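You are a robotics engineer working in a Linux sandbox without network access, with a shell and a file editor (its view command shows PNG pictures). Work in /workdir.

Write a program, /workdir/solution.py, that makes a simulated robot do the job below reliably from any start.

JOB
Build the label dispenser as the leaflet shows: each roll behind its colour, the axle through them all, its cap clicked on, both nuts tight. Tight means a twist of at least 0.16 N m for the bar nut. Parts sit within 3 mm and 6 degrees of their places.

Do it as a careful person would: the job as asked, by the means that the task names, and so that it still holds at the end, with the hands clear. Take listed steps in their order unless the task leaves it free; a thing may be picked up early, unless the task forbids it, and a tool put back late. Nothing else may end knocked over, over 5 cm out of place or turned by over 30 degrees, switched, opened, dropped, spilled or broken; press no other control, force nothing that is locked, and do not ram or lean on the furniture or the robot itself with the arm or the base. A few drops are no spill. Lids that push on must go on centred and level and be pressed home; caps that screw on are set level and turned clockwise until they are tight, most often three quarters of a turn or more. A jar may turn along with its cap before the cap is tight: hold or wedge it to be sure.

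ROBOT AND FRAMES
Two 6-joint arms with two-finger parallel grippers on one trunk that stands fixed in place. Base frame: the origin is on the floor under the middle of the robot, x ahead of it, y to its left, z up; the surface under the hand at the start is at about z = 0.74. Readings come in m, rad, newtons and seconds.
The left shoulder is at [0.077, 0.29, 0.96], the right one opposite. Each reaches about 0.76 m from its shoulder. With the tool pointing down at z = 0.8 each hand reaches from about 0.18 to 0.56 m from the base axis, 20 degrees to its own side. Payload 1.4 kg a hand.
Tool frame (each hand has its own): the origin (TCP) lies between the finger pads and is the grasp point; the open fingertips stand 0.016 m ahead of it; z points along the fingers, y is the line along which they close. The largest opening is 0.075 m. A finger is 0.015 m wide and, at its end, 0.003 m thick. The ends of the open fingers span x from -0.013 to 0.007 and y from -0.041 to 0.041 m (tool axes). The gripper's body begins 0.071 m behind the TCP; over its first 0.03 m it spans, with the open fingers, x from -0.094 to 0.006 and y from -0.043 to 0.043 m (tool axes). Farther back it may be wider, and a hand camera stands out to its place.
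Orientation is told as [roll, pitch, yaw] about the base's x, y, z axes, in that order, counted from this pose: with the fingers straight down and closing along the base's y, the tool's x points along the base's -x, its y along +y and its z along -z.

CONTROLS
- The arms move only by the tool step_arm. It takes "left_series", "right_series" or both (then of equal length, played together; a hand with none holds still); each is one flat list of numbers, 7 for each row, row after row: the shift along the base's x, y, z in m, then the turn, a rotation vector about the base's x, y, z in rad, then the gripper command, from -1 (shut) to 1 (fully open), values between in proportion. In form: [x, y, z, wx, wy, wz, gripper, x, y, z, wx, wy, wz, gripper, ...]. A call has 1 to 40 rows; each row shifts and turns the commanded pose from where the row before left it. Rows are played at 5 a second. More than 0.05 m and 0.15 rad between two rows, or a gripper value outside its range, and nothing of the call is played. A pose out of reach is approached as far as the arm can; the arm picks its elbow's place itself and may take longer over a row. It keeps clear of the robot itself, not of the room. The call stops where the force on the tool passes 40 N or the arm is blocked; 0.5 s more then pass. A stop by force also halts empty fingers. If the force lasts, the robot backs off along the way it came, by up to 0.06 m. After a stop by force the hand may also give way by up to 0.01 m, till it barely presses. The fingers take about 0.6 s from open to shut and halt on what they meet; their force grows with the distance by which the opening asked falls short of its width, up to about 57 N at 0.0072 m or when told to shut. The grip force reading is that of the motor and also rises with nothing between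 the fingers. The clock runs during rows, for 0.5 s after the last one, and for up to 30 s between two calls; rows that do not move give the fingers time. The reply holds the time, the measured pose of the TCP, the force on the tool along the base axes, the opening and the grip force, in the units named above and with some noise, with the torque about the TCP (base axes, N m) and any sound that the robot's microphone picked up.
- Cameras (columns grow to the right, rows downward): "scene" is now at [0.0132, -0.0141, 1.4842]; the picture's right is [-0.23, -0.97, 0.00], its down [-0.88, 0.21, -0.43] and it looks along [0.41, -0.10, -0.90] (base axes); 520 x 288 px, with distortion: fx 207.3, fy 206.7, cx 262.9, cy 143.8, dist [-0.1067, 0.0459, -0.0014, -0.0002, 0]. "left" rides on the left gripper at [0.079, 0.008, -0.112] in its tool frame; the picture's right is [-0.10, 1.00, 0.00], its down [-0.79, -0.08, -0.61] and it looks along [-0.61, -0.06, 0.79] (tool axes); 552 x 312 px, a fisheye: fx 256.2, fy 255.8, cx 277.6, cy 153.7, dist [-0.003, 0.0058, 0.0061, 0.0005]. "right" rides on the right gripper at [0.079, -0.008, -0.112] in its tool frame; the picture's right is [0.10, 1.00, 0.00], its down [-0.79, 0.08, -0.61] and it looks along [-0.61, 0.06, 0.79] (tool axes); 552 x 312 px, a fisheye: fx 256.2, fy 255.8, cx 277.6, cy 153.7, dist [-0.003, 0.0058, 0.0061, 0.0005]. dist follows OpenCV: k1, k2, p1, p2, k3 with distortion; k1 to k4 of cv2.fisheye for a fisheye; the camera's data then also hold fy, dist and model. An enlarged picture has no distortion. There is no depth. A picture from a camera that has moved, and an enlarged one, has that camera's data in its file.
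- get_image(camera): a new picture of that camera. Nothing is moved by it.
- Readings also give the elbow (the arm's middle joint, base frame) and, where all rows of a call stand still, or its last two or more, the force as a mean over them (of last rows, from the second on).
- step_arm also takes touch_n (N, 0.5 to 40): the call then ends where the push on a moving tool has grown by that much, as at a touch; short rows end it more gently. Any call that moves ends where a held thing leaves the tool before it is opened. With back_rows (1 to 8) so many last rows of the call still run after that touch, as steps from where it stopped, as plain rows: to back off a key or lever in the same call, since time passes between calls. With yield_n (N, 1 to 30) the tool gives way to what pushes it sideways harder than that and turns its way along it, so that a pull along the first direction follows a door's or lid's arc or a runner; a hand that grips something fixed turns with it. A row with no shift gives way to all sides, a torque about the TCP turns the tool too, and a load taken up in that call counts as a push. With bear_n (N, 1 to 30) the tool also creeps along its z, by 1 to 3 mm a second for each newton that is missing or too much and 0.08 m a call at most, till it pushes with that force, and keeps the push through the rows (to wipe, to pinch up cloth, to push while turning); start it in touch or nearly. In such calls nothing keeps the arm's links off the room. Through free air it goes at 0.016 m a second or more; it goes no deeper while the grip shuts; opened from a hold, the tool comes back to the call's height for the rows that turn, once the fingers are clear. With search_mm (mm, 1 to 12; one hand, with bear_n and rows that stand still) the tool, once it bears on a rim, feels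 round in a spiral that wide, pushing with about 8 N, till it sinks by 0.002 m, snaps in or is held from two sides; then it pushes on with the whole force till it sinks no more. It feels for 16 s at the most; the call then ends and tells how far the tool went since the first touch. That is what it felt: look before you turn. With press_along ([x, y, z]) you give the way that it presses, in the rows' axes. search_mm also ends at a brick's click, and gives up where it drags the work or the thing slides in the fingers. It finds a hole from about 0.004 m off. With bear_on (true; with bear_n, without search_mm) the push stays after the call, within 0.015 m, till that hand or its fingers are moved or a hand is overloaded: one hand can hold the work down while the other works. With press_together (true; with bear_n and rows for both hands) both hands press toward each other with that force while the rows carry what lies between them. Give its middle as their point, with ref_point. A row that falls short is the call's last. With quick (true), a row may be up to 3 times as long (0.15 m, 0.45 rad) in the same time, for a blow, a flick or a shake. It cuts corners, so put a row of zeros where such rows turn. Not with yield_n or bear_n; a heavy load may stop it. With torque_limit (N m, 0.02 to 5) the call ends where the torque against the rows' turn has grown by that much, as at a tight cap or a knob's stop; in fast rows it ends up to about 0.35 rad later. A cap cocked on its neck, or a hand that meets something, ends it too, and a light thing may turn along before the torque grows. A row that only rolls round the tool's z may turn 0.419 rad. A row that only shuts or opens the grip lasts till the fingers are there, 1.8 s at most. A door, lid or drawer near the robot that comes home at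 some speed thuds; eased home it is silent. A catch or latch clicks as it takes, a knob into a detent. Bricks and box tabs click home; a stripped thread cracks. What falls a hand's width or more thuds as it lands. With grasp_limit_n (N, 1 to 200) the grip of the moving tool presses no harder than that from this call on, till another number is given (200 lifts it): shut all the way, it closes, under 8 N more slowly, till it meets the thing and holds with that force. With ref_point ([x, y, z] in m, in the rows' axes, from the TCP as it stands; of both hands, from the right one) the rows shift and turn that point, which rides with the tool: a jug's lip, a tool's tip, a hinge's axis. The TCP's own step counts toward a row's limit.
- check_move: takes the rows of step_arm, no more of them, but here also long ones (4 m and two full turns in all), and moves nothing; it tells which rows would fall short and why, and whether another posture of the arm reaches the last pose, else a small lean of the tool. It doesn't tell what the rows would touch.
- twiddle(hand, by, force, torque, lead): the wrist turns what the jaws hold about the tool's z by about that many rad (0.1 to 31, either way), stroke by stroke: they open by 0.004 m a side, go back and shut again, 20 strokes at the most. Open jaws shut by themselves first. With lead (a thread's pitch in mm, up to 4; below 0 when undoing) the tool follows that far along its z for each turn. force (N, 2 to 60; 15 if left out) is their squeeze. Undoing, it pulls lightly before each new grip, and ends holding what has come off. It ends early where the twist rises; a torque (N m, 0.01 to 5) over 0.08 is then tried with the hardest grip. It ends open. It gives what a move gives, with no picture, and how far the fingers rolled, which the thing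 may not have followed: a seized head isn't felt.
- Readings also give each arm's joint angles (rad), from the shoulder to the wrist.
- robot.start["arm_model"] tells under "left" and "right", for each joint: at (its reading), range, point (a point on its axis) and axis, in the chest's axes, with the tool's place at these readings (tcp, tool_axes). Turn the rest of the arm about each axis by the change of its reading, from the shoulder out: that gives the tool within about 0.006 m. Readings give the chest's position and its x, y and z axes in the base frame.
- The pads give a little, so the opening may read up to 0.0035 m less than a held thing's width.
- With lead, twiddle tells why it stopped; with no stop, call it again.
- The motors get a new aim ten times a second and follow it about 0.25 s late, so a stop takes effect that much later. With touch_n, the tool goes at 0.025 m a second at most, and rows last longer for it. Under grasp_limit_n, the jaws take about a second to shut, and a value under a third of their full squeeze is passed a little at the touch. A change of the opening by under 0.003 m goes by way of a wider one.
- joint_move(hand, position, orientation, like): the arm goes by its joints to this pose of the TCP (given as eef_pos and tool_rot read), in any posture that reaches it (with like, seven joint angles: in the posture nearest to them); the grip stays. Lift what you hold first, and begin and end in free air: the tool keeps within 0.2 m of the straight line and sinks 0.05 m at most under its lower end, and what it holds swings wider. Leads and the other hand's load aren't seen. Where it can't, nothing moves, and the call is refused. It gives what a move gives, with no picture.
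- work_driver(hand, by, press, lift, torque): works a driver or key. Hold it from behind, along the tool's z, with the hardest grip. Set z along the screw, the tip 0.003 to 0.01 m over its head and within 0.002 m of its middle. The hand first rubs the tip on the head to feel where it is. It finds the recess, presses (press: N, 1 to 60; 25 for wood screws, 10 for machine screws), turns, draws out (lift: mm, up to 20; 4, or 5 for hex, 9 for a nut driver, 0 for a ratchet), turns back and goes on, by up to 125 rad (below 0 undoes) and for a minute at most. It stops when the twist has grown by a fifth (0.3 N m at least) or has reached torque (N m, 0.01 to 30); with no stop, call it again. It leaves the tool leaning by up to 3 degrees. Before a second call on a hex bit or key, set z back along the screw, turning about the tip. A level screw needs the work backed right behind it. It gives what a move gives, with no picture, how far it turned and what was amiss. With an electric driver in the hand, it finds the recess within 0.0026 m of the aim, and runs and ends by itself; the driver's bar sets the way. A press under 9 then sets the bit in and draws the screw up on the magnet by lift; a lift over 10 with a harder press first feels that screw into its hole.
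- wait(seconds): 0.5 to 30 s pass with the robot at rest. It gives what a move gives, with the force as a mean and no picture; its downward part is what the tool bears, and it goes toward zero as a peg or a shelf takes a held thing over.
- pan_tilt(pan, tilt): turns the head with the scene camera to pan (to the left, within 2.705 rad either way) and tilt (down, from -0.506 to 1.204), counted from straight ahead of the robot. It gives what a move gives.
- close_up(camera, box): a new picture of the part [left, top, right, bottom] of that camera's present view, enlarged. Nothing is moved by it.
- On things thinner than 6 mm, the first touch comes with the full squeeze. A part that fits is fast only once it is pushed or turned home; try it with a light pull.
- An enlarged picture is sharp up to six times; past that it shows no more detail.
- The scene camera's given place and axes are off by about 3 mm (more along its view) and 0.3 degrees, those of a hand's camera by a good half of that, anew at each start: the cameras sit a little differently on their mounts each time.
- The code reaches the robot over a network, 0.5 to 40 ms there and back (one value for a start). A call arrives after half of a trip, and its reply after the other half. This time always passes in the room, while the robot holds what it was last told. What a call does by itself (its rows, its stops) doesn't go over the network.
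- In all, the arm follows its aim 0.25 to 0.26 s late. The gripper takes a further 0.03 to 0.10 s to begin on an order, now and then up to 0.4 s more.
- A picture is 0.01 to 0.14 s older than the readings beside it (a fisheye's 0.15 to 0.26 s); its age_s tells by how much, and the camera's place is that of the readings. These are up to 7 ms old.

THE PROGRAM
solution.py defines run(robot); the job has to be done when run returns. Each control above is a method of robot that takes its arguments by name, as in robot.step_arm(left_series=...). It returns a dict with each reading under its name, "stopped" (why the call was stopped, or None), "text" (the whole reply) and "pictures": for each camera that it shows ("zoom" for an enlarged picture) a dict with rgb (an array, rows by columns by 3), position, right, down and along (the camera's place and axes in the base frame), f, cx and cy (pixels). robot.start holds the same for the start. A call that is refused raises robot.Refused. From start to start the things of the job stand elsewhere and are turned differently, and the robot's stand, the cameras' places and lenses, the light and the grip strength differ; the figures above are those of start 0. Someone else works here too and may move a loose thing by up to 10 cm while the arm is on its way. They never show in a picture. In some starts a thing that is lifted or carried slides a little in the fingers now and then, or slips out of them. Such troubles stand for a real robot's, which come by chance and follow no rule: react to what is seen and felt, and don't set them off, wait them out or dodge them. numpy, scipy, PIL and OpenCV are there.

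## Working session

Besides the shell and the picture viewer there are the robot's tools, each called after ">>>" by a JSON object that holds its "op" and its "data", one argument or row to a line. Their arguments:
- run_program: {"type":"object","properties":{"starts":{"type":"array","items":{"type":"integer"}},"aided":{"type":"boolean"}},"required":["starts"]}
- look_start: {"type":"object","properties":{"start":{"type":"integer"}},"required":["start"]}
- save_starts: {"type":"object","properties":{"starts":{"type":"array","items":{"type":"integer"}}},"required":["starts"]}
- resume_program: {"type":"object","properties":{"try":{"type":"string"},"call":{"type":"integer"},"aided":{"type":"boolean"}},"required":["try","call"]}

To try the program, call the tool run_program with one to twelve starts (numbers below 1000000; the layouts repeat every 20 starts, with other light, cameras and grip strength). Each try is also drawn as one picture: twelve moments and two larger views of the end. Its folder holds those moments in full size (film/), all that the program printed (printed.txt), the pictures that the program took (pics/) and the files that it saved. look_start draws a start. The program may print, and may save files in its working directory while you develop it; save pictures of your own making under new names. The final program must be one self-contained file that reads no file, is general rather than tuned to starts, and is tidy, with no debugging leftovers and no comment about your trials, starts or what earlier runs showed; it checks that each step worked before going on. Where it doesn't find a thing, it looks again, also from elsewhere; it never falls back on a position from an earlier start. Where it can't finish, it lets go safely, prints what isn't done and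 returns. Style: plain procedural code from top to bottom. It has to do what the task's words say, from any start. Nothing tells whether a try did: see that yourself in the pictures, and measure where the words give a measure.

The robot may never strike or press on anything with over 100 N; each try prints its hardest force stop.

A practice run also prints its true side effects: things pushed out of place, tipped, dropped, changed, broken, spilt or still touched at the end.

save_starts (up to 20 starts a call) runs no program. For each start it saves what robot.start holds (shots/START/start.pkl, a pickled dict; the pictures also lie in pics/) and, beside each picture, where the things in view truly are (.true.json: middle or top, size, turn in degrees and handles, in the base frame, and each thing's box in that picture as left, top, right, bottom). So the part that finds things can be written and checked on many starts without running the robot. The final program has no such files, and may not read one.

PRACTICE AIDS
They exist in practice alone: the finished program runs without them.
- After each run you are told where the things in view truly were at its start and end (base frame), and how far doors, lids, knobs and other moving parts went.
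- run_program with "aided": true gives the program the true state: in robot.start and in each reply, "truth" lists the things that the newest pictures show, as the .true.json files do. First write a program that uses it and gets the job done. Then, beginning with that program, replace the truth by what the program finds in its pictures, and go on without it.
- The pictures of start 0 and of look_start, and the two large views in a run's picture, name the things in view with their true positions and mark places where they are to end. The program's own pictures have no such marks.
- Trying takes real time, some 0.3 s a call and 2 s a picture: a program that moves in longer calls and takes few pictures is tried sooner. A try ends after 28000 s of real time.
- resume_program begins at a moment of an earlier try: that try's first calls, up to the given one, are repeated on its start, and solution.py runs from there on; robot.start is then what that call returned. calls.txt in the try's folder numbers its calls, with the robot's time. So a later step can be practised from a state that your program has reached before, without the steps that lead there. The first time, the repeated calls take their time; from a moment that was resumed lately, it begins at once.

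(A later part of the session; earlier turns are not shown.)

```bash
cd /workdir && cat src/e_motion.py src/f_search.py src/g_planning.py
```

```text
# ---------------------------------------------------------------- moving the arms

def rows_for(hand, steps):
    grip = 2 * ARMS[hand]["opening"] / MAX_OPENING - 1
    return {hand + "_series": [float(value) for step in steps for value in (*step, grip)]}


def check_hands():
    """Raises if a part has left the fingers."""
    for hand, arm in ARMS.items():
        if arm["holds"] and arm["gap"] < arm["width"] - 0.003:
            name = arm["holds"]
            release(hand, "room")
            FRAMES[name]["lost"] = True
            raise Trouble(f"the {name} slipped out of the {hand} hand")


def play(hand, steps, settle=1, **options):
    """Plays rows of shift and turn; tells whether a limit given in the options ended them."""
    steps = list(steps) + [np.zeros(6)] * settle
    for first in range(0, len(steps), 40):
        reply = ROBOT["robot"].step_arm(**rows_for(hand, steps[first:first + 40]), **options)
        note_readings(reply)
        check_hands()
        if reply["stopped"] and not options:
            raise Trouble(f"the {hand} hand was stopped: {reply['stopped']}")
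        if reply["stopped"]:
            return True
    return False


def equal_steps(change, step=0.02):
    count = int(max(np.linalg.norm(change[:3]) / step, np.linalg.norm(change[3:]) / (4 * step))) + 1
    return [change / count] * count


def shift_hand(hand, shift, step=0.01, **options):
    return play(hand, equal_steps(np.r_[shift, 0, 0, 0], step), **options)


def move(hand, goal, step=0.01, **options):
    """Takes the tool to a true pose on a straight line, turning the way that the joints allow."""
    arm = ARMS[hand]
    reading, angles, room = reading_for(hand, goal)
    if room < 0:
        raise Trouble(f"the {hand} hand does not reach its goal")
    change = difference(reading, arm["read"])
    if np.linalg.norm(change[3:]) < 1.5:
        return play(hand, equal_steps(change, step), **options)
    middle = pose(arm["read"][:3, 3] + change[:3] / 2, chain(hand, (angles + arm["angles"]) / 2)[0][:3, :3])
    halves = difference(middle, arm["read"]), difference(reading, middle)
    return play(hand, equal_steps(halves[0], step) + equal_steps(halves[1], step), **options)


def nudge(hand, goal, step=0.005):
    """Shifts the command by what the tool still lacks of a true pose."""
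    play(hand, equal_steps(difference(goal, where(hand)), step))


def follow(hand, goals, **options):
    """Takes the tool along true poses that lie close together, from the first one, where it is."""
    readings = [reading_for(hand, goal)[0] for goal in goals]
    return play(hand, [difference(after, before) for before, after in itertools.pairwise(readings)], **options)


def set_opening(hand, opening, **options):
    ARMS[hand]["opening"] = min(opening, MAX_OPENING)
    play(hand, [], settle=2, **options)


def grasp(hand, name, width, held):
    """Shuts the fingers on a part of this width, which brings it into a known pose between them."""
    opening = ARMS[hand]["opening"]
    set_opening(hand, 0, grasp_limit_n=200)
    if not width - 0.0035 < ARMS[hand]["gap"] < width + 0.0025:
        set_opening(hand, opening)
        FRAMES[name]["lost"] = True
        raise Trouble(f"the {name} is not between the fingers")
    set_frame(name, hand, held, [0.0007] * 3 + [0.015] * 3)
    ARMS[hand].update(holds=name, width=ARMS[hand]["gap"])


def release(hand, parent):
    name = ARMS[hand]["holds"]
    set_frame(name, parent, where(name, parent), [0.001] * 3 + [0.02] * 3)
    ARMS[hand]["holds"] = None


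def let_go(hand, clearance=0.012):
    release(hand, "base")
    set_opening(hand, ARMS[hand]["width"] + clearance)


# ---------------------------------------------------------------- finding the parts

TABLE_HEIGHT = 0.745
WORKSPACE = (0.17, 0.69), (-0.64, 0.64)
ROLLS = [f"roll {number}" for number in range(1, 7)]
END_PLATES = ["end plate 1", "end plate 2"]
DIVIDERS = [f"divider {number}" for number in range(1, 6)]
NUTS = ["nut 1", "nut 2"]
KIT = {"bar": ["bar"], "roll": ROLLS, "cap": ["cap"], "nut": NUTS, "plate": DIVIDERS + END_PLATES, "axle": ["axle"]}
PARTS = [name for names in KIT.values() for name in names]

# Ways to rest: the height over the table and the tilt about the part's x. The first is as the kit is laid out.
RESTS = {"bar": [(0.016, 0), (0.006, 0)], "axle": [(0.019, 0), (0.0085, -0.033)],
         "plate": [(0.046, 0), (PLATE_HALF, np.pi / 2)],
         "roll": [(0.030, 0), (ROLL_RADIUS, 0), (ROLL_HALF, np.pi / 2)],
         "cap": [(CAP_HALF, 0), (0.012, np.pi / 2)],
         "nut": [(0, 0), (NUT_HEIGHT, np.pi), (0.012, np.pi / 2)]}
HEADINGS = {"bar": 72, "axle": 72, "plate": 24}


def colours(view, points):
    """Hue in degrees, saturation and brightness of a view at points of the room."""
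    pixels = project(view, apply(inverse(where(view["camera"])), points))
    return np.moveaxis(view["hsv"][row_and_column(view, pixels)], -1, 0)


def main_hue(hue, saturation, brightness):
    """The hue of the most vivid samples."""
    total = np.sum((saturation ** 2 * brightness) ** 3 * np.exp(1j * np.radians(hue)))
    return np.angle(total, deg=True) % 360


def hue_gap(first, second):
    return np.abs((first - second + 180) % 360 - 180)


def upper_points(kind, rotation):
    """Some points on those faces of a shape that look upward when it is turned this way."""
    points = []
    for corners, planes in zip(SHAPES[kind]["corners"], SHAPES[kind]["planes"]):
        for plane in planes[planes[:, :3] @ rotation[2] > 0.6]:
            face = corners[np.abs(corners @ plane[:3] + plane[3]) < 1e-5]
            points += [share * face + (1 - share) * face.mean(0) for share in (0.45, 0.75)]
    return np.random.default_rng(0).permutation(np.vstack(points))[:40]


def colour_scores(view, name, rotation, places):
    """For many places of a part, how much of its upper side has the part's own colour in a view."""
    kind = FRAMES[name]["kind"]
    points = upper_points(kind, rotation)
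    hue, saturation, brightness = colours(view, places[:, None] + points @ rotation.T)
    grey = (saturation < 0.24) & ((saturation < 0.12) | (hue_gap(hue, 125) > 45))
    if kind == "cap":
        right = (hue_gap(hue, 187) < 20) & (saturation > 0.4)
    elif kind == "nut":
        right = (hue_gap(hue, 40) < 20) & (saturation > 0.6)
    elif kind == "roll":
        gaps = hue_gap(np.arange(361)[:, None], np.array([FRAMES[roll]["hue"] for roll in ROLLS]))
        own = (gaps.argmin(1) == ROLLS.index(name)) & (gaps.min(1) < 25)
        right = own[hue.astype(int)] & (saturation > 0.45)
    elif kind == "axle":
        right = grey & ((brightness < 0.38) | (points[:, 1] > KNOB_LENGTH - AXLE_HALF))
    elif kind == "plate":
        right = grey & ((brightness < 0.5) == (name in END_PLATES))
    elif kind == "bar":
        right = grey
    else:
        right = saturation < 0.33
    return right.mean(1)


def read_labels(view):
    """Notes the colour of the label in front of each roll's place, from left to right."""
    patch = box((BASE_FRONT,), np.linspace(-0.011, 0.011, 23), np.linspace(-0.02, -0.003, 12))
    hues = [main_hue(*colours(view, apply(where("base"), patch + (2.5 - index) * SLOT_PITCH * Y)))
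            for index in range(len(ROLLS))]
    for name, hue in zip(ROLLS, hues):
        FRAMES[name]["hue"] = hue
    return min(hue_gap(*pair) for pair in itertools.combinations(hues, 2)) > 10


def outline_scores(view, name, rotation, places, tolerance):
    """For many places of a part, how much of its outline has an edge within the tolerance."""
    camera = where(view["camera"])
    distance = np.linalg.norm(places.mean(0) - camera[:3, 3])
    cells = np.round(places[:, :2] / (distance / 5)) @ (1, 1000)
    scores = np.zeros(len(places))
    for cell in np.unique(cells):
        middle = places[cells == cell].mean(0)
        points, _, normals = visible_edges(view, name, {view["camera"]: camera, name: pose(middle, rotation)})
        if len(points) > 20:
            some = ROBOT["random"].permutation(len(points))[:80]
            pixels = project(view, apply(inverse(camera), places[cells == cell, None] + points[some] - middle))
            misses = np.square(nearest_edges(view, pixels, normals[some])).sum(2)
            scores[cells == cell] = np.mean(1 / (1 + misses / (tolerance * view["f"] / distance) ** 2), axis=1)
    return scores


def support(points):
    """The height of the base, the board or the table under points of the room."""
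    x, y, _ = apply(inverse(where("base")), points).T
    off_base = (x < BASE_FRONT) | (x > BASE_BACK) | (np.abs(y) > BASE_HALF)
    off_board = (x < BOARD_FRONT) | (x > BOARD_BACK) | (np.abs(y) > BOARD_HALF)
    return where("base")[2, 3] - BASE_HEIGHT * off_base - BOARD_HEIGHT * off_board


def sightings(view, name, area, rests, step):
    """Scores and likely poses of a part in an area (xs, ys), given the (height, rotation) it may rest in."""
    grid = np.stack(np.meshgrid(*[np.arange(*limits, step) for limits in area], 0), -1)
    ground = grid.reshape(-1, 3)
    ground[:, 2] = TABLE_HEIGHT if name == "base" else support(ground)
    robot = {other: place for other, place in all_poses(BELIEF["mean"]).items()
             if other.startswith((*HANDS, "scene"))}
    clear = inside(view, project(view, apply(inverse(where(view["camera"])), ground)))
    clear[clear] = unhidden(view["camera"], ground[clear], robot)
    found = []
    for height, rotation in rests:
        places, scores = ground + height * Z, np.zeros(len(ground))
        scores[clear] = 0.25 * colour_scores(view, name, rotation, places[clear])
        likely = scores > 0.08
        if likely.any():
            scores[likely] += outline_scores(view, name, rotation, places[likely], 0.7 * step)
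            peaks = scores == cv2.dilate(scores.reshape(grid.shape[:2]), np.ones((7, 7))).ravel()
            found += [(scores[k], pose(places[k], rotation)) for k in np.flatnonzero(peaks & (scores > 0.5))]
    return found


def pokes(kind, other_kind, relative, margin):
    """Whether a point of one shape, posed on another shape, lies in that one."""
    points = apply(relative, SHAPES[kind]["points"])
    return any(((points @ planes[:, :3].T + planes[:, 3]).max(1) < margin).any()
               for planes in SHAPES[other_kind]["planes"])


def obstacles(name):
    """Kind and pose of all known things but the named one."""
    return [(entry["kind"], where(other)) for other, entry in FRAMES.items()
            if other != name and entry["kind"] in OBSTACLES and not entry["lost"]]


def is_taken(name, place, things):
    """Whether the core of a part at a pose would lie in one of the things."""
    core = place @ np.diag([0.7, 0.7, 0.7, 1])
    return any(pokes(FRAMES[name]["kind"], kind, inverse(other) @ core, 0.002) for kind, other in things)


def confirm(view, name, candidates, spread, least):
    """Of the best (score, pose) candidates, fits a part at the one where outline and colour match best."""
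    fitted, things = [], obstacles(name)
    ranked = [place for _, place in sorted(candidates, key=lambda entry: -entry[0])[:200]]
    for candidate in itertools.islice((place for place in ranked if not is_taken(name, place, things)), 10):
        set_frame(name, "room", candidate, spread)
        before = dict(BELIEF)
        share = fit(name, [view], least)
        if share and not is_taken(name, where(name), things):
            colour = colour_scores(view, name, where(name)[:3, :3], where(name)[None, :3, 3])[0]
            fitted.append(((colour > 0.45) * (share + 0.25 * colour), where(name)))
        BELIEF.update(before)
    score, best = max(fitted, key=lambda entry: entry[0], default=(0, pose()))
    set_frame(name, "room", best, spread)
    FRAMES[name]["lost"] = not (score and fit(name, [view], least))
    return not FRAMES[name]["lost"]


def locate_base(view):
    rests = [(BASE_HEIGHT, turn(yaw * Z)) for yaw in np.arange(-10, 11) * 0.05]
    candidates = sightings(view, "base", ((0.25, 0.55), (-0.3, 0.3)), rests, 0.005)
    return confirm(view, "base", candidates, [0.005, 0.005, 0.01, 1e-4, 1e-4, 0.03], 0.85)


def locate(view, name, anyhow=False):
    """Searches a view for a part that rests as the kit is laid out, or else anyhow and anywhere."""
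    kind, base, rests = FRAMES[name]["kind"], where("base"), []
    for height, tilt in RESTS[kind] if anyhow else RESTS[kind][:1]:
        same_all_round = kind in ("nut", "cap") and tilt != np.pi / 2 or kind == "roll" and tilt
        count = 1 if same_all_round else HEADINGS.get(kind, 16) if anyhow else 1 + (kind == "axle")
        rests += [(height, base[:3, :3] @ spin[:3, :3] @ turn(tilt * X)) for spin in spins(Z, count)]
    board = apply(base, SHAPES["board"]["points"])[:, :2]
    area = WORKSPACE if anyhow or kind in ("nut", "cap") else np.c_[board.min(0), board.max(0)]
    candidates = sightings(view, name, area, rests, 0.0025)
    return confirm(view, name, candidates, [0.003, 0.003, 0.002, 0.01, 0.01, 0.08 if anyhow else 0.01], 0.5)


# ---------------------------------------------------------------- choosing grips

TRAVEL_HEIGHT = 0.075   # of the lowest carried point, over the base's top
CLEARANCE = 0.016       # by which the fingers open wider than a part
PARK = {"left": pose((0.25, 0.48, 0.97), downward()), "right": pose((0.25, -0.48, 0.97), downward())}
OTHER = {"left": "right", "right": "left"}


def tip_at(point, rotation):
    """The tool pose that has the middle of the fingertips at a point."""
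    return pose(point - rotation @ (FINGER_TIP * Z), rotation)


SYMMETRIES = {"bar": spins(Z, 2), "plate": spins(Z, 2), "nut": spins(Z, 24), "cap": spins(Z, 24),
              "axle": spins(Y, 24), "roll": spins(Y, 24)}

# Turns of a part that the closing fingers bring about or put right by themselves.
LEEWAY = {"bar": [pose(rotation=turn(angle * Y)) for angle in (-0.2, -0.1, 0, 0.1, 0.2)]}

# Ways to grip: the cost, the tool's pose in the part's axes and the width between the fingers.
GRIPS = {
    "bar": [(10 * abs(y), tip_at((0, y, 0.005 * abs(pitch) - 0.003), downward(np.pi / 2, pitch)), 0.016)
            for y in (0, -0.03, 0.03) for pitch in (0, -0.3, 0.3, -0.6, 0.5)],
    "plate": [(0, pose((0, 0, 0.016), downward(0, pitch)), 2 * PLATE_HALF) for pitch in np.arange(-4, 3) * 0.2],
    "roll": [(abs(pitch + 0.3), side @ tip_at((0, -0.0065 - 0.018 * pitch, -0.009), downward(np.pi / 2, pitch)),
              2 * ROLL_RADIUS) for side in spins(Z, 2) for pitch in (-0.15, -0.3, -0.45, -0.6)],
    "nut": [(cost, tip_at((0, 0, height), downward(0, pitch)), 0.024)
            for cost, height in ((0, 0.0064), (1.5, 0.0115)) for pitch in (0, -0.25, -0.5, -0.75)],
    "cap": [(0, tip_at((-0.006 * pitch, 0, 0.005 * abs(pitch) - 0.007), downward(0, pitch)), 0.024)
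            for pitch in (0, -0.4, -0.75, 0.6)],
    "axle": [(0.2 * (yaw < 0), pose((0, y, 0.007), downward(yaw, pitch)), 0.01)
             for y, yaw in ((-0.042, np.pi / 2), (-0.028, -np.pi / 2)) for pitch in (-0.7, -0.5, -0.3, 0, 0.25)],
    "knob": [(0, tip_at((0, KNOB_LENGTH / 2 - AXLE_HALF - 0.001, -0.005), downward(yaw, pitch)), 0.024)
             for yaw, pitch in ((np.pi / 2, -0.75), (-np.pi / 2, -0.2), (-np.pi / 2, 0), (-np.pi / 2, 0.3))]}


def hand_solids(hand, tool, opening):
    """Kind and pose of the fingers, body and camera of a hand, with the margin that each needs."""
    fingers = [(f"finger {side}", tool @ pose(side * opening / 2 * Y), 0.001) for side in (-1, 1)]
    return fingers + [("hand", tool, 0.008), ("camera", tool @ FRAMES[hand + " camera"]["local"], 0.008)]


def collides(hand, tool, opening, name):
    """Whether a hand would touch the table or anything but the named part, at a pose or just over it."""
    base = where("base")
    table, things = base[2, 3] - BASE_HEIGHT, obstacles(name) + [(kind, base @ at) for kind, at in ROBOT["stands"]]
    if name and FRAMES[name]["parent"] not in HANDS:
        lowest = corners_of(name)[:, 2].min()
        things += [("board", base)] * int(lowest < table - BOARD_HEIGHT / 2)
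        table = min(table, lowest)
    for lift in (0, 0.015, 0.035):
        for kind, place, margin in hand_solids(hand, shifted(tool, lift * Z), opening):
            points = apply(place, SHAPES[kind]["points"])
            if points[:, 2].min() < table + (0.023 if kind in ("hand", "camera") else margin):
                return True
            for other_kind, other_place in things:
                relative = inverse(other_place) @ place
                if pokes(kind, other_kind, relative, margin) or pokes(other_kind, kind, inverse(relative), margin):
                    return True
    return False


def room_for(hand, goals):
    """The least room that a joint has left, at some poses and over the first."""
    room = np.inf
    for goal in (*goals, shifted(goals[0], 0.1 * Z)):
        room = min(room, reading_for(hand, goal)[2]) if room > 0 else room
    return room


def easiest(hand, options, is_free):
    """Of (cost, tool poses, choice), the cost and choice of one that is cheap, free and well within reach."""
    best = np.inf, None
    for cost, goals, choice in sorted(options, key=lambda option: option[0]):
        if cost >= best[0]:
            break
        room = room_for(hand, goals)
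        cost += 3 * max(0.45 - room, 0)
        if room > 0.1 and cost < best[0] and all(map(is_free, goals)):
            best = cost, choice
    return best


def hold_at(hand, name, places, grip, opening, like, onward=0.0):
    """The cost and the best of the equivalent poses of a part, for a grip of a hand."""
    options, push = [], onward * where("base")[:3, 1]
    for place, symmetry in itertools.product(places, SYMMETRIES[FRAMES[name]["kind"]]):
        tool = place @ symmetry @ grip
        tilt = angle_between(tool[:3, 2], -Z)
        if tilt < 1.2:
            swing = np.linalg.norm(difference(tool, like)[3:])
            tools = [tool, shifted(tool, push)] if onward else [tool]
            options.append((tilt ** 2 + 0.2 * swing, tools, place @ symmetry))
    return easiest(hand, options, lambda tool: not collides(hand, tool, opening, name))


def plan_carry(name, start, end, grips, hands=HANDS, onward=0.0):
    """The best way for one hand to take a part from one pose to another, and onward along the slots."""
    best = {"cost": np.inf}
    starts = [start @ leeway for leeway in LEEWAY.get(FRAMES[name]["kind"], [pose()])]
    for hand, (cost, grip, width) in itertools.product(hands, grips):
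        more, first = hold_at(hand, name, starts, grip, width + CLEARANCE / 2, PARK[hand])
        if cost + more < best["cost"]:
            rest, last = hold_at(hand, name, [end], grip, width, first @ grip, onward)
            if cost + more + rest < best["cost"]:
                best = {"cost": cost + more + rest, "hand": hand, "grip": grip, "width": width,
                        "start": first, "end": inverse(where("base")) @ last}
    return best


def plan_route(name, seat, relays, grips, hands, onward):
    """The best way to a seat of the base, or to a relay where the part can be gripped anew."""
    base = where("base")
    best = plan_carry(name, where(name), base @ seat, grips, hands, onward)
    least = best["cost"]
    for relay in relays:
        if least < 2.5:
            break
        rest = plan_carry(name, base @ relay, base @ seat, grips, hands, onward)["cost"]
        if rest + 1 < least:
            first = plan_carry(name, where(name), base @ relay, GRIPS[FRAMES[name]["kind"]])
            if first["cost"] + rest + 1 < least:
                best, least = {**first, "relay": True}, first["cost"] + rest + 1
    if least == np.inf:
        raise Trouble(f"no hand can take the {name} to its place")
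    return best
```

```bash
cd /workdir && cat src/h_handling.py
```

```text
# ---------------------------------------------------------------- travelling and looking

def hang(hand, rotation):
    """How far the hand, with what it holds, reaches below its tool point when turned this way."""
    names = [name for name, entry in FRAMES.items() if entry["parent"] == hand]
    points = apply(inverse(where(hand)), np.vstack([corners_of(name) for name in names]))
    return -(points @ rotation[2]).min()


def lifted(hand, goal):
    """The pose over a goal in which the hand clears everything on the table, leaning if it must to reach."""
    axis = unit(np.cross(goal[:3, 3] - ARMS[hand]["points"][0], Z))
    for lean in (0, 0.1, 0.2, 0.35):
        rotation = turn(lean * axis) @ goal[:3, :3]
        height = where("base")[2, 3] + TRAVEL_HEIGHT + hang(hand, rotation)
        over = pose((*goal[:2, 3], max(height, goal[2, 3])), rotation)
        if reading_for(hand, over)[2] > 0.03:
            break
    return over


def rise(hand):
    height = lifted(hand, where(hand))[2, 3] - where(hand)[2, 3]
    if height > 0.005:
        shift_hand(hand, height * Z, 0.015)


def travel(hand, goal):
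    """Takes the hand up and across to the travelling height over a goal, the other one out of the way."""
    other = OTHER[hand]
    rise(hand)
    way = np.linspace(where(hand)[:3, 3], lifted(hand, goal)[:3, 3], 10)
    if not ARMS[other]["holds"] and np.linalg.norm(way - where(other)[:3, 3], axis=1).min() < 0.24:
        rise(other)
        move(other, PARK[other], 0.035)
    move(hand, lifted(hand, goal), 0.025 if ARMS[hand]["holds"] else 0.035)


def viewpoint(hand, target, distance, heading, slope):
    """A pose within reach from which the hand's camera sees a point, about in the direction given."""
    mount, options = FRAMES[hand + " camera"]["local"], []
    for swing, steeper in itertools.product(np.arange(-5, 6) * 0.3, (0, -0.25, 0.25)):
        direction = turn((heading + swing) * Z) @ turn((slope + steeper) * Y) @ X
        for yaw, aside in itertools.product(np.arange(-4, 5) * 0.4, (0, -0.5, 0.5)):
            sight = downward(yaw) @ mount[:3, :3] @ (aside, -0.28, 1)
            lean = shortest_turn(sight, direction)
            rotation = turn(lean) @ downward(yaw)
            goal = pose(target - distance * direction - rotation @ mount[:3, 3], rotation)
            options.append((abs(swing) + abs(steeper) + 0.5 * abs(aside) + 0.7 * lean @ lean, [goal], goal))
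    goal = easiest(hand, options, lambda goal: not collides(hand, lifted(hand, goal), MAX_OPENING, None))[1]
    if goal is None:
        raise Trouble(f"the {hand} camera cannot be brought into place")
    return lifted(hand, goal)


def observe(camera, name):
    """Looks at a part that may have been shifted a little; tells whether it was found."""
    view = look(camera, corners_of(name), 0.012 + 2 * doubt(name, camera + " camera"))
    tilt = 0.06 if FRAMES[name]["kind"] in ("nut", "cap") else 0.01
    return refit(name, [view], np.diag([0.002, 0.002, 0.001, tilt, tilt, 0.03]), (0.3, 1, 3))


def observe_base(camera, least=0.5):
    return fit("base", [look(camera, corners_of("base"), 0.005 + 2 * doubt("base", camera + " camera"))], least)


def park():
    """Takes the empty hands out of the way."""
    for hand in HANDS:
        if not ARMS[hand]["holds"] and np.linalg.norm(difference(PARK[hand], where(hand))[:3]) > 0.05:
            travel(hand, PARK[hand])


def calibrate(hand):
    """Finds the arm's errors by looking at the base, and the camera's by looking at the fingers."""
    found = 0
    for heading, distance in ((0, 0.29), (1.2, 0.24), (-1.2, 0.24), (0.5, 0.33), (-0.5, 0.33), (0, 0.24)):
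        if found < 3:
            travel(hand, viewpoint(hand, where("base")[:3, 3], distance, heading, 1.1))
            found += observe_base(hand, 0.85) > 0
    if found < 2:
        raise Trouble(f"the {hand} camera does not find the base")
    view = look(hand, apply(where(hand), box((0,), (-0.045, 0.045), (-0.03, 0.016))), 0.004)
    for side in (-1, 1):
        fit(f"{hand} finger {side}", [view])


def turn_head(point):
    """Aims the scene camera at a point."""
    x, y, z = point - where("scene camera")[:3, 3]
    tilt = min(np.arctan2(-z, np.hypot(x, y)), 1.2)
    note_readings(ROBOT["robot"].pan_tilt(pan=float(np.arctan2(y, x)), tilt=float(tilt)))
    picture = ROBOT["robot"].get_image(camera="scene")["pictures"]["scene"]
    set_frame("scene camera", "room", camera_pose(picture), SCENE_CAMERA_ERROR)


def survey():
    """Finds the base, reads its labels, finds the parts and calibrates both arms."""
    set_frame("base", "room", pose(TABLE_HEIGHT * Z), np.zeros(6), "base")
    for kind, names in KIT.items():
        for name in names:
            set_frame(name, "room", pose(), np.zeros(6), kind)
            FRAMES[name]["lost"] = True
    park()
    for aim in (None, (0.4, 0, TABLE_HEIGHT), (0.45, 0.2, TABLE_HEIGHT), (0.45, -0.2, TABLE_HEIGHT)):
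        if aim:
            turn_head(aim)
        view = overview(box(*WORKSPACE, (TABLE_HEIGHT, TABLE_HEIGHT + 0.075)))
        if locate_base(view):
            break
    else:
        set_frame("base", "room", pose(TABLE_HEIGHT * Z), np.zeros(6))
        raise Trouble("the base is not to be seen")
    set_frame("leaflet", "base", pose(), np.zeros(6), "leaflet")
    legible = read_labels(view)
    for name in PARTS:
        stand = FRAMES[name]["kind"] + " stand"
        if (legible or name not in ROLLS) and locate(view, name) and stand in SHAPES:
            ROBOT["stands"].append((stand, where(name, "base")))
    for hand in HANDS:
        calibrate(hand)
        if not legible:
            travel(hand, viewpoint(hand, apply(where("base"), BASE_FRONT * X), 0.22, 0, 0.9))
            legible = read_labels(look(hand, corners_of("base")))
    if not legible:
        raise Trouble("the labels on the base cannot be read")


def search_views(last):
    """Views of the table: from the head, then from the hands' cameras, first at where a part was last."""
    park()
    yield overview(box(*WORKSPACE, (TABLE_HEIGHT, TABLE_HEIGHT + 0.075)))
    base = where("base")[:3, 3]
    spots = [last * (1, 1, 0) + base[2] * Z] + [base + (0.05, y, 0) for y in (0.35, 0, -0.35)]
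    for spot, heading in itertools.product(spots, (0.8, -0.8)):
        hand = "left" if spot[1] + 0.01 * heading > base[1] else "right"
        if not ARMS[hand]["holds"] and np.linalg.norm(spot - base) < 0.7:
            travel(hand, viewpoint(hand, spot, 0.3, heading, 1.2))
            yield look(hand, spot, 0.13)


def find(name, seats):
    """Searches for a lost part: where it was and at the seats it might have dropped into, then all over."""
    likely = [(1, where(name))] + [(0, where("base") @ seat) for seat in seats]
    for view in search_views(where(name)[:3, 3]):
        if (confirm(view, name, likely, [0.003, 0.003, 0.003, 0.04, 0.04, 0.04], 0.7)
                or locate(view, name, anyhow=True)):
            return
    raise Trouble(f"the {name} is nowhere to be seen")


def watch(hand):
    """Brings an idle hand's camera to its own side of the base, to look along the row of slots."""
    goal = viewpoint(hand, apply(where("base"), 0.04 * Z), 0.43, 1.5 if hand == "right" else -1.5, 0.45)
    if np.linalg.norm(difference(goal, where(hand))[:3]) > 0.02:
        ARMS[hand]["opening"] = MAX_OPENING
        travel(hand, goal)
        observe_base(hand)


def steer(hand, goal, check, tolerance, tries=4):
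    """Looks and corrects till the tool is at the pose that goal() gives; returns the miss."""
    for attempt in range(tries + 1):
        check()
        error = difference(goal(), where(hand))
        miss = max(np.linalg.norm(error[:2]), abs(error[2]) / 2, 0.04 * np.linalg.norm(error[3:]))
        if miss < tolerance or attempt == tries:
            return miss
        nudge(hand, goal())


# ---------------------------------------------------------------- picking and placing

# The height over its seat at which a part first meets the dispenser.
ENTRY = {"bar": STUD_HEIGHT - WASHER_HEIGHT, "nut": 0.003, "plate": SLOT_DEPTH, "roll": PLATE_RADIUS + ROLL_RADIUS}


def take(name, plan):
    """Grips a part as planned."""
    hand = plan["hand"]
    symmetry = inverse(where(name)) @ plan["start"]

    def over(height):
        return shifted(where(name) @ symmetry @ plan["grip"], height * Z)

    def check():
        if not observe(hand, name):
            FRAMES[name]["lost"] = True
            raise Trouble(f"the {name} is not where it was")

    ARMS[hand]["opening"] = min(plan["width"] + CLEARANCE, MAX_OPENING)
    travel(hand, over(0))
    check()
    if "end" in plan and collides(hand, over(0), plan["width"] + CLEARANCE / 2, name):
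        raise Trouble(f"the {name} needs another grip")
    move(hand, over(0.03), 0.02)
    steer(hand, lambda: over(0.03), check, 0.003)
    nudge(hand, over(0), 0.01)
    steer(hand, lambda: over(0), lambda: observe(hand, name), 0.0015, 2)
    ARMS[hand].update(plan=plan, picked=where(hand))
    x, _, z, _, pitch, _ = difference(inverse(where(hand)) @ over(0), pose())
    grasp(hand, name, plan["width"], pose((x, 0, z), turn(pitch * Y)) @ inverse(plan["grip"]))


def tool_for(hand, seat, height=0.0):
    """The tool pose that puts the held part at a height over a seat on the base."""
    return where("base") @ shifted(seat, height * Z) @ where(hand, ARMS[hand]["holds"])


def slides(hand):
    """The twists, in the held part's axes, by which it may slide a millimetre or turn between the pads."""
    across, closing, along, point = where(hand, ARMS[hand]["holds"])[:3].T
    return 0.001 * np.array([np.r_[across, 0, 0, 0], np.r_[along, 0, 0, 0],
                             40 * np.r_[np.cross(point, closing), closing]])


def fit_held(hand, views, slide):
    """Finds the held part in the views, allowing for more and more of a slide (in millimetres)."""
    if not refit(ARMS[hand]["holds"], views, slides(hand), (slide, 3 + slide, 9), 0.45):
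        raise Trouble(f"the {ARMS[hand]['holds']} is not seen between the fingers")


def side_views(hand, name):
    """Views of a part from the cameras that watch a hand set it down."""
    return [look(camera, corners_of(name), 0.015) for camera in [OTHER[hand]] + ["scene"] * (name == "bar")]


def check_hold(hand, seat, thorough=False):
    """Finds the seat and the held part anew; in doubt, with more cameras than the hand's own."""
    name = ARMS[hand]["holds"]
    around = apply(where("base"), seat[:3, 3] * (1, 1, 0) + box((-0.07, 0.045), (-0.05, 0.05), (0,)))
    view = look(hand, np.vstack([around, corners_of(name)]), 0.003)
    fit("base", [view])
    if thorough or not fit(name, [view], 0.65):
        fit_held(hand, [view] + side_views(hand, name), 2 if thorough else 0.5)


def height_over(name, seat):
    return where(name, "base")[2, 3] - seat[2, 3]


def feel_along(hand, direction, distance, give=0.005, step=0.004):
    """Moves till the hand lags by the give, or pushes as hard, and eases off; tells whether it met something."""
    ends = [reading_for(hand, shifted(where(hand), length * direction))[0] for length in (0, 0.02)]
    direction = unit(ends[1][:3, 3] - ends[0][:3, 3])
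    start, lag, pushes = ARMS[hand]["read"][:3, 3], 0.0, []
    while (ARMS[hand]["read"][:3, 3] - start) @ direction < distance - 0.001:
        before = ARMS[hand]["read"][:3, 3]
        length = min(step, distance - (before - start) @ direction + 0.002)
        shift_hand(hand, length * direction, 0.003)
        lag = max(0.0, 0.9 * lag + length - (ARMS[hand]["read"][:3, 3] - before) @ direction)
        pushes.append(-direction @ ROBOT["last"][hand + "_wrist_force"])
        if max(lag, (pushes[-1] - min(pushes)) / ARM_STIFFNESS) > give:
            shift_hand(hand, -max(lag - 0.001, 0) * direction)
            return True
    return False


def line_up(hand, seat, height):
    """Steers the held part to just over a height above its seat."""
    check_hold(hand, seat, thorough=True)
    move(hand, tool_for(hand, seat, height + 0.007), 0.02)
    steer(hand, lambda: tool_for(hand, seat, height + 0.003), lambda: check_hold(hand, seat), 0.0008, 3)


def lower_roll(hand, seat, side):
    """Lowers a roll between its plates. If one leans into the way, the roll's touch draws it to a side."""
    if feel_along(hand, -Z, height_over(ARMS[hand]["holds"], seat) - 0.018, step=0.006):
        shift_hand(hand, 0.006 * side * where("base")[:3, 1], 0.003)
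        return
    steer(hand, lambda: tool_for(hand, seat, 0.015), lambda: check_hold(hand, seat), 0.0015, 2)
    if not feel_along(hand, -Z, height_over(ARMS[hand]["holds"], seat) - 0.002):
        steer(hand, lambda: tool_for(hand, seat, 0.0012), lambda: check_hold(hand, seat), 0.0009)


def place(hand, seat):
    """Sets the held part on a seat of the base."""
    name = ARMS[hand]["holds"]
    entry = ENTRY[FRAMES[name]["kind"]]
    travel(hand, tool_for(hand, seat))
    watch(OTHER[hand])
    for aside, side in ((0, 1), (0, -1), (0.001, 1), (-0.001, -1)):
        line_up(hand, shifted(seat, aside * Y), entry)
        if name in ROLLS:
            lower_roll(hand, seat, side)
        else:
            feel_along(hand, -Z, height_over(name, seat) + 0.006)
        check_hold(hand, seat)
        if height_over(name, seat) < 0.004:
            return
        shift_hand(hand, (entry + 0.025 - height_over(name, seat)) * Z)
    raise Trouble(f"the {name} does not go into its seat")
```

```bash
cd /workdir && cat src/j_assembly.py src/k_job.py
```

```text
# ---------------------------------------------------------------- the steps of the leaflet

BAR_TOP = WASHER_HEIGHT + BAR_HEIGHT
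BAR_SEAT = pose((STUD_X, 0, BAR_TOP - BAR_HEIGHT / 2))
STUDS = {"left": pose((STUD_X, STUD_Y, BAR_TOP)), "right": pose((STUD_X, -STUD_Y, BAR_TOP))}
SLOTS = [pose((0, index * SLOT_PITCH, AXLE_HEIGHT)) for index in range(3, -4, -1)]
AXLE_DRAG = 0.0005   # by which the axle takes the rolls along
CRADLES = [shifted(slot, -(SLOT_PITCH / 2 + AXLE_DRAG) * Y) for slot in SLOTS[:-1]]
AXLE_PLAY = 0.001
AXLE_SEAT = shifted(SLOTS[-1], (AXLE_HALF - KNOB_LENGTH - PLATE_HALF - AXLE_PLAY / 2) * Y)
CAP_SEAT = shifted(AXLE_SEAT, (AXLE_HALF - 0.002) * Y) @ ALONG_Y
FIRST_FEED = 0.135   # how far the axle is fed in before the hand moves to its knob
NUT_START = 0.0065   # height over the bar at which a nut rests on the stud's thread
NUT_GRIP_FORCE, NUT_TORQUE = 42, 0.2


def free(seats):
    """The seats that no part takes up."""
    places = [where(name, "base")[:3, 3] for name in PARTS if name not in ("bar", "axle") and not FRAMES[name]["lost"]]
    return [seat for seat in seats if np.linalg.norm(np.array(places) - seat[:3, 3], axis=1).min() > 0.012]


def check_rest(hand, name):
    """Looks where a part has come to rest on the base."""
    views = [look(hand, corners_of(name), 0.04)]
    fit("base", views)
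    views += side_views(hand, name) if name != "cap" else []
    if not refit(name, views, np.diag([0.001, 0.001, 0.002, 0.02, 0.02, 0.02])):
        FRAMES[name]["lost"] = True
        raise Trouble(f"the {name} is not where it was put")


def leave(hand):
    name = ARMS[hand]["holds"]
    let_go(hand)
    rise(hand)
    check_rest(hand, name)


def fetch(name, seat, relays=(), grips=None, hands=HANDS, onward=0.0):
    """Picks a part up with a grip that suits its seat; tells the hand and the seat as it is to be taken."""
    kind = FRAMES[name]["kind"]
    for _ in range(3):
        if FRAMES[name]["parent"] not in HANDS:
            take(name, plan_route(name, seat, free(relays), grips or GRIPS[kind], hands, onward))
        hand = FRAMES[name]["parent"]
        plan = ARMS[hand]["plan"]
        rise(hand)
        if "relay" not in plan:
            return hand, plan["end"]
        place(hand, plan["end"])
        leave(hand)
    raise Trouble(f"the {name} gets no nearer to its place")


def sits(name, seat, tolerance=0.003):
    """Whether a part rests at a seat, with its axis the right way."""
    if FRAMES[name]["lost"] or FRAMES[name]["parent"] in HANDS:
        return False
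    now, axis = where(name, "base"), 2 if FRAMES[name]["kind"] in ("nut", "cap") else 1
    along = abs(now[:3, axis] @ seat[:3, axis]) > np.cos(np.radians(6))
    return along and np.linalg.norm(now[:3, 3] - seat[:3, 3]) < tolerance


def put_in(name, seat, relays=()):
    """Sets the bar, a plate or a roll in its place."""
    if FRAMES[name]["lost"]:
        find(name, free([seat, *relays]))
    if not sits(name, seat, 0.002):
        hand, end = fetch(name, seat, relays)
        place(hand, end)
        leave(hand)
    if not sits(name, seat, 0.003):
        raise Trouble(f"the {name} does not sit right")
    set_frame(name, "base", seat, [0.0005, 0.001, 0.0005, 0.02, 0.005, 0.01])


def over_stud(hand, yaw, height, grip=GRIPS["nut"][0][1]):
    """The tool pose that holds a nut over the stud of a hand's side."""
    return where("base") @ STUDS[hand] @ pose(height * Z, turn(yaw * Z)) @ grip


def check_nut(name, hand):
    view = look(hand, apply(where("base"), STUDS[hand][:3, 3]), 0.06)
    fit("base", [view])
    if not fit(name, [view]):
        FRAMES[name]["lost"] = True
        raise Trouble(f"the {name} has left its stud")


def start_nut(name, hand, yaw):
    """Leaves a hand gripping a nut that is on the stud of its side."""
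    stud = STUDS[hand]
    relays = [shifted(stud, (y - stud[1, 3]) * Y) for y in (0, 0.04, -0.04, 0.08, -0.08)]
    if FRAMES[name]["lost"]:
        find(name, [shifted(stud, height * Z) for height in (0, NUT_START)] + free(relays))
    if sits(name, shifted(stud, NUT_START / 2 * Z), NUT_START):
        start = where("base") @ stud @ pose(height_over(name, stud) * Z, turn(yaw * Z))
        take(name, {"hand": hand, "grip": GRIPS["nut"][0][1], "width": 0.024, "start": start})
    else:
        fetch(name, shifted(stud, NUT_START * Z), relays, GRIPS["nut"][:1], [hand])
        place(hand, stud @ pose(NUT_START * Z, turn(yaw * Z)))


def screw_on(name, hand):
    """Turns a nut clockwise onto the stud of a hand's side, stroke by stroke, till it is tight."""
    yaws = np.array([yaw for yaw in np.arange(3, -3, -0.13) if reading_for(hand, over_stud(hand, yaw, 0))[2] > 0.2])
    if len(yaws) < 10:
        raise Trouble(f"the {hand} hand cannot turn the {name}")
    start_nut(name, hand, yaws[2])
    stroke, grip, height = yaws[2:], where(hand, name), min(height_over(name, STUDS[hand]), NUT_START)
    release(hand, "base")
    free_twists = []
    for _ in range(30):
        heights = height + (stroke - stroke[0]) / (2 * np.pi) * NUT_PITCH
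        way = [over_stud(hand, yaw, level, grip) for yaw, level in zip(stroke, heights)]
        stopped = follow(hand, way[:-2], torque_limit=NUT_TORQUE, grasp_limit_n=NUT_GRIP_FORCE)
        now = np.argmin([np.linalg.norm(difference(tool, where(hand))[3:]) for tool in way[:-2]])
        if stopped and height < 0.0025:
            follow(hand, way[now:now + 3], settle=3)
        twist = ROBOT["last"][hand + "_moment"][2]
        if not stopped:
            free_twists.append(twist)
        set_opening(hand, 0.036)
        set_frame(name, "base", shifted(STUDS[hand], heights[now] * Z), [0.0003, 0.0003, 0.001, 0.02, 0.02, 0.001])
        check_nut(name, hand)
        height = height_over(name, STUDS[hand])
        log("STROKE", stopped, twist, height, pm(inverse(STUDS[hand]) @ where(name, "base")))
        if stopped and height < 0.0015 and twist - np.median(free_twists or [0.05]) > NUT_TORQUE:
            rise(hand)
            return
        back = [over_stud(hand, yaw, height) for yaw in yaws[yaws >= stroke[now]][::-1]]
        nudge(hand, back[0])
        follow(hand, back)
        steer(hand, lambda: over_stud(hand, yaws[0], height), lambda: check_nut(name, hand), 0.001, 2)
        set_opening(hand, 0, grasp_limit_n=NUT_GRIP_FORCE)
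        stroke, grip = yaws, GRIPS["nut"][0][1]
    raise Trouble(f"the {name} does not get tight")


def check_end(hand, cameras, slide):
    """Finds anew the base's end on a hand's side, and the axle or cap that the hand holds there."""
    name, side = ARMS[hand]["holds"], 1 if hand == "left" else -1
    end = box((BASE_FRONT, BASE_BACK), (side * 0.09, side * BASE_HALF), (0,))
    part = apply(where(name), [(0, -AXLE_HALF, 0), (0, 0, 0)]) if name == "axle" else corners_of(name)
    views = [look(camera, np.vstack([apply(where("base"), end), part])) for camera in cameras]
    for camera, view in zip(cameras, views):
        if camera in HANDS:
            fit("base", [view])
    fit_held(hand, views, slide)


def check_axle(second="scene"):
    check_end("right", ("right", second), 0.5)


def check_cap():
    check_end("left", ("left", "scene"), 1)


def axle_at():
    """How far the axle's middle is to the left of the base's."""
    return where("axle", "base")[1, 3]


def in_line(y):
    """The axle's pose when it lies along the plates' holes with its middle at y."""
    rotation = where("axle", "base")[:3, :3]
    return pose((0, y, AXLE_HEIGHT), turn(shortest_turn(rotation[:, 1], Y)) @ rotation)


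def feed_axle(end):
    """Slides the held axle on to a place, keeping the hand in line so that the axle does not bind."""
    along = where("base")[:3, 1]
    for _ in range(12):
        tr()
        if axle_at() > end - 0.0012:
            return True
        distance = min(end - axle_at(), 0.034)
        nudge("right", tool_for("right", in_line(axle_at())))
        if feel_along("right", along, distance, 0.007, 0.007):
            shift_hand("right", -0.009 * along)
        check_axle()
    return False


def start_axle():
    """Feeds the axle in from the right by its shaft, till it rests in the plates by itself."""
    before = shifted(SLOTS[-1], -(AXLE_HALF + 0.008) * Y)
    seat = fetch("axle", before, hands=["right"], onward=FIRST_FEED + 0.003)[1]
    travel("right", tool_for("right", seat))
    travel("left", viewpoint("left", apply(where("base"), (0, -0.15, AXLE_HEIGHT)), 0.33, -0.5, 0.5))
    observe_base("left")
    check_end("right", ("right", "left"), 3)
    move("right", tool_for("right", shifted(seat, -0.008 * Y), 0.004), 0.02)
    steer("right", lambda: tool_for("right", seat), lambda: check_axle("left"), 0.001, 8)
    travel("left", PARK["left"])
    if not feed_axle(before[1, 3] + FIRST_FEED):
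        raise Trouble("the axle does not slide through")
    let_go("right")
    rise("right")


def is_threaded():
    """Whether the axle's tip is in the plates."""
    x, y, z = apply(where("axle", "base"), AXLE_HALF * Y)
    return not FRAMES["axle"]["lost"] and np.hypot(x, z - AXLE_HEIGHT) < 0.008 and y > SLOTS[-1][1, 3] - 0.004


def push_axle_home():
    """Takes the axle through all plates and rolls; the right hand stays on its knob."""
    if FRAMES["axle"]["lost"]:
        find("axle", [pose((0, y, AXLE_HEIGHT)) for y in np.arange(-0.13, 0.005, 0.01)])
    if not is_threaded():
        start_axle()
    set_frame("axle", "base", pose((0, axle_at(), AXLE_HEIGHT)), [0.001, 0.002, 0.001, 0.01, 0, 0.01])
    now = where("axle", "base")
    plan = plan_route("axle", now, (), GRIPS["knob"], ["right"], max(AXLE_SEAT[1, 3] - now[1, 3], 0.001))
    take("axle", {**plan, "start": where("base") @ plan["end"]})
    check_axle()
    if not feed_axle(AXLE_SEAT[1, 3] + AXLE_PLAY / 2):
        raise Trouble("the axle does not slide home")


def press_cap(distance):
    """Moves the cap onto the axle's tip, then presses with both hands till it clicks; tells whether it did."""
    along = where("base")[:3, 1]
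    ROBOT["heard"], presses = "", 0
    feel_along("left", -along, distance, 0.003, 0.003)
    while "snap" not in ROBOT["heard"] and presses < 8:
        shift_hand("right", 0.001 * along)
        shift_hand("left", -0.0015 * along)
        presses += 1
    if presses:
        shift_hand("left", 0.00075 * presses * along)
        shift_hand("right", -0.001 * presses * along)
        shift_hand("left", 0.00075 * presses * along)
    return "snap" in ROBOT["heard"] and "pop" not in ROBOT["heard"]


def click_cap():
    """Clicks the cap onto the axle's tip while the right hand holds the knob, then centres the axle."""
    if FRAMES["cap"]["lost"]:
        find("cap", [CAP_SEAT])
    if not ARMS["right"]["holds"]:
        push_axle_home()
    before = shifted(fetch("cap", CAP_SEAT, hands=["left"])[1], 0.022 * Y)
    travel("left", tool_for("left", before))
    check_end("left", ("left", "scene"), 3)
    move("left", tool_for("left", shifted(before, 0.006 * Y), 0.004), 0.02)
    steer("left", lambda: tool_for("left", before), check_cap, 0.001, 8)
    if not press_cap(0.025):
        raise Trouble("the cap does not click on")
    leave("left")
    tr()
    for _ in range(3):
        miss = CAP_SEAT[1, 3] - where("cap", "base")[1, 3]
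        if abs(miss) > 0.0008:
            shift_hand("right", np.clip(miss, -0.003, 0.003) * where("base")[:3, 1])
            check_rest("left", "cap")
    let_go("right")
    rise("right")
    check_rest("left", "cap")
    if "pop" in ROBOT["heard"] or not sits("cap", CAP_SEAT, 0.004):
        FRAMES["cap"]["lost"] = True
        raise Trouble("the cap has not stayed on")


# ---------------------------------------------------------------- the whole job

def withdraw():
    """After trouble: frees the hands from the dispenser and lifts them, with any loose part that they hold."""
    along = where("base")[:3, 1]
    for hand, arm in ARMS.items():
        if arm["holds"] == "cap" and np.linalg.norm(where("cap", "base")[:3, 3] - CAP_SEAT[:3, 3]) < 0.022:
            shift_hand(hand, 0.025 * along, 0.005)
        elif arm["holds"] == "axle" and is_threaded() and axle_at() > SLOTS[-1][1, 3] - 0.01:
            let_go(hand)
        elif arm["holds"] == "axle" and is_threaded():
            shift_hand(hand, (SLOTS[-1][1, 3] - AXLE_HALF - 0.015 - axle_at()) * along, 0.005)
        elif not arm["holds"] and arm["opening"] == 0:
            set_opening(hand, arm["gap"] + 0.012)
        rise(hand)


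def put_back():
    """Sets down whatever a hand holds, where it was picked up."""
    for hand, arm in ARMS.items():
        if arm["holds"]:
            travel(hand, arm["picked"])
            feel_along(hand, -Z, where(hand)[2, 3] - arm["picked"][2, 3] + 0.005, step=0.006)
            let_go(hand)
            rise(hand)


def persist(step, *details):
    """Does a step; after trouble it withdraws and tries again, every second time with a new grip."""
    for tries_left in range(5, -1, -1):
        try:
            if tries_left < 5:
                withdraw()
            if tries_left in (1, 3):
                put_back()
            return step(*details)
        except (Trouble, ROBOT["robot"].Refused) as trouble:
            if not tries_left:
                raise
            print(f"Trying again: {trouble}.")


def nearest_first(names):
    """Sorts like parts by their distance from the base."""
    return sorted(names, key=lambda name: np.linalg.norm(where(name, "base")[:3, 3]))


def steps():
    """The leaflet's steps in their order: what each is called, its function and its details."""
    plates = zip(nearest_first(END_PLATES) + nearest_first(DIVIDERS), [SLOTS[k] for k in (6, 0, 5, 4, 3, 2, 1)])
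    stands = [where(name, "base") for name in ROLLS if not FRAMES[name]["lost"]]
    return ([("guide bar", put_in, "bar", BAR_SEAT)]
            + [(hand + " nut", screw_on, name, hand) for name, hand in zip(nearest_first(NUTS), HANDS)]
            + [(name, put_in, name, slot, SLOTS) for name, slot in plates]
            + [(name, put_in, name, CRADLES[ROLLS.index(name)], stands + CRADLES) for name in nearest_first(ROLLS)]
            + [("axle", push_axle_home), ("cap", click_cap)])


def stand_down():
    withdraw()
    put_back()
    park()


def run(robot):
    set_up(robot)
    to_do = [("the whole job",)]
    try:
        survey()
        to_do = steps()
        while to_do:
            persist(*to_do[0][1:])
            to_do.pop(0)
    except (Trouble, robot.Refused) as trouble:
        print(f"Giving up: {trouble}.")
    try:
        stand_down()
    except (Trouble, robot.Refused) as trouble:
        print(f"The hands are not parked: {trouble}.")
    print("Not done: " + ", ".join(step[0] for step in to_do) + "." if to_do else "The dispenser is built.")
```

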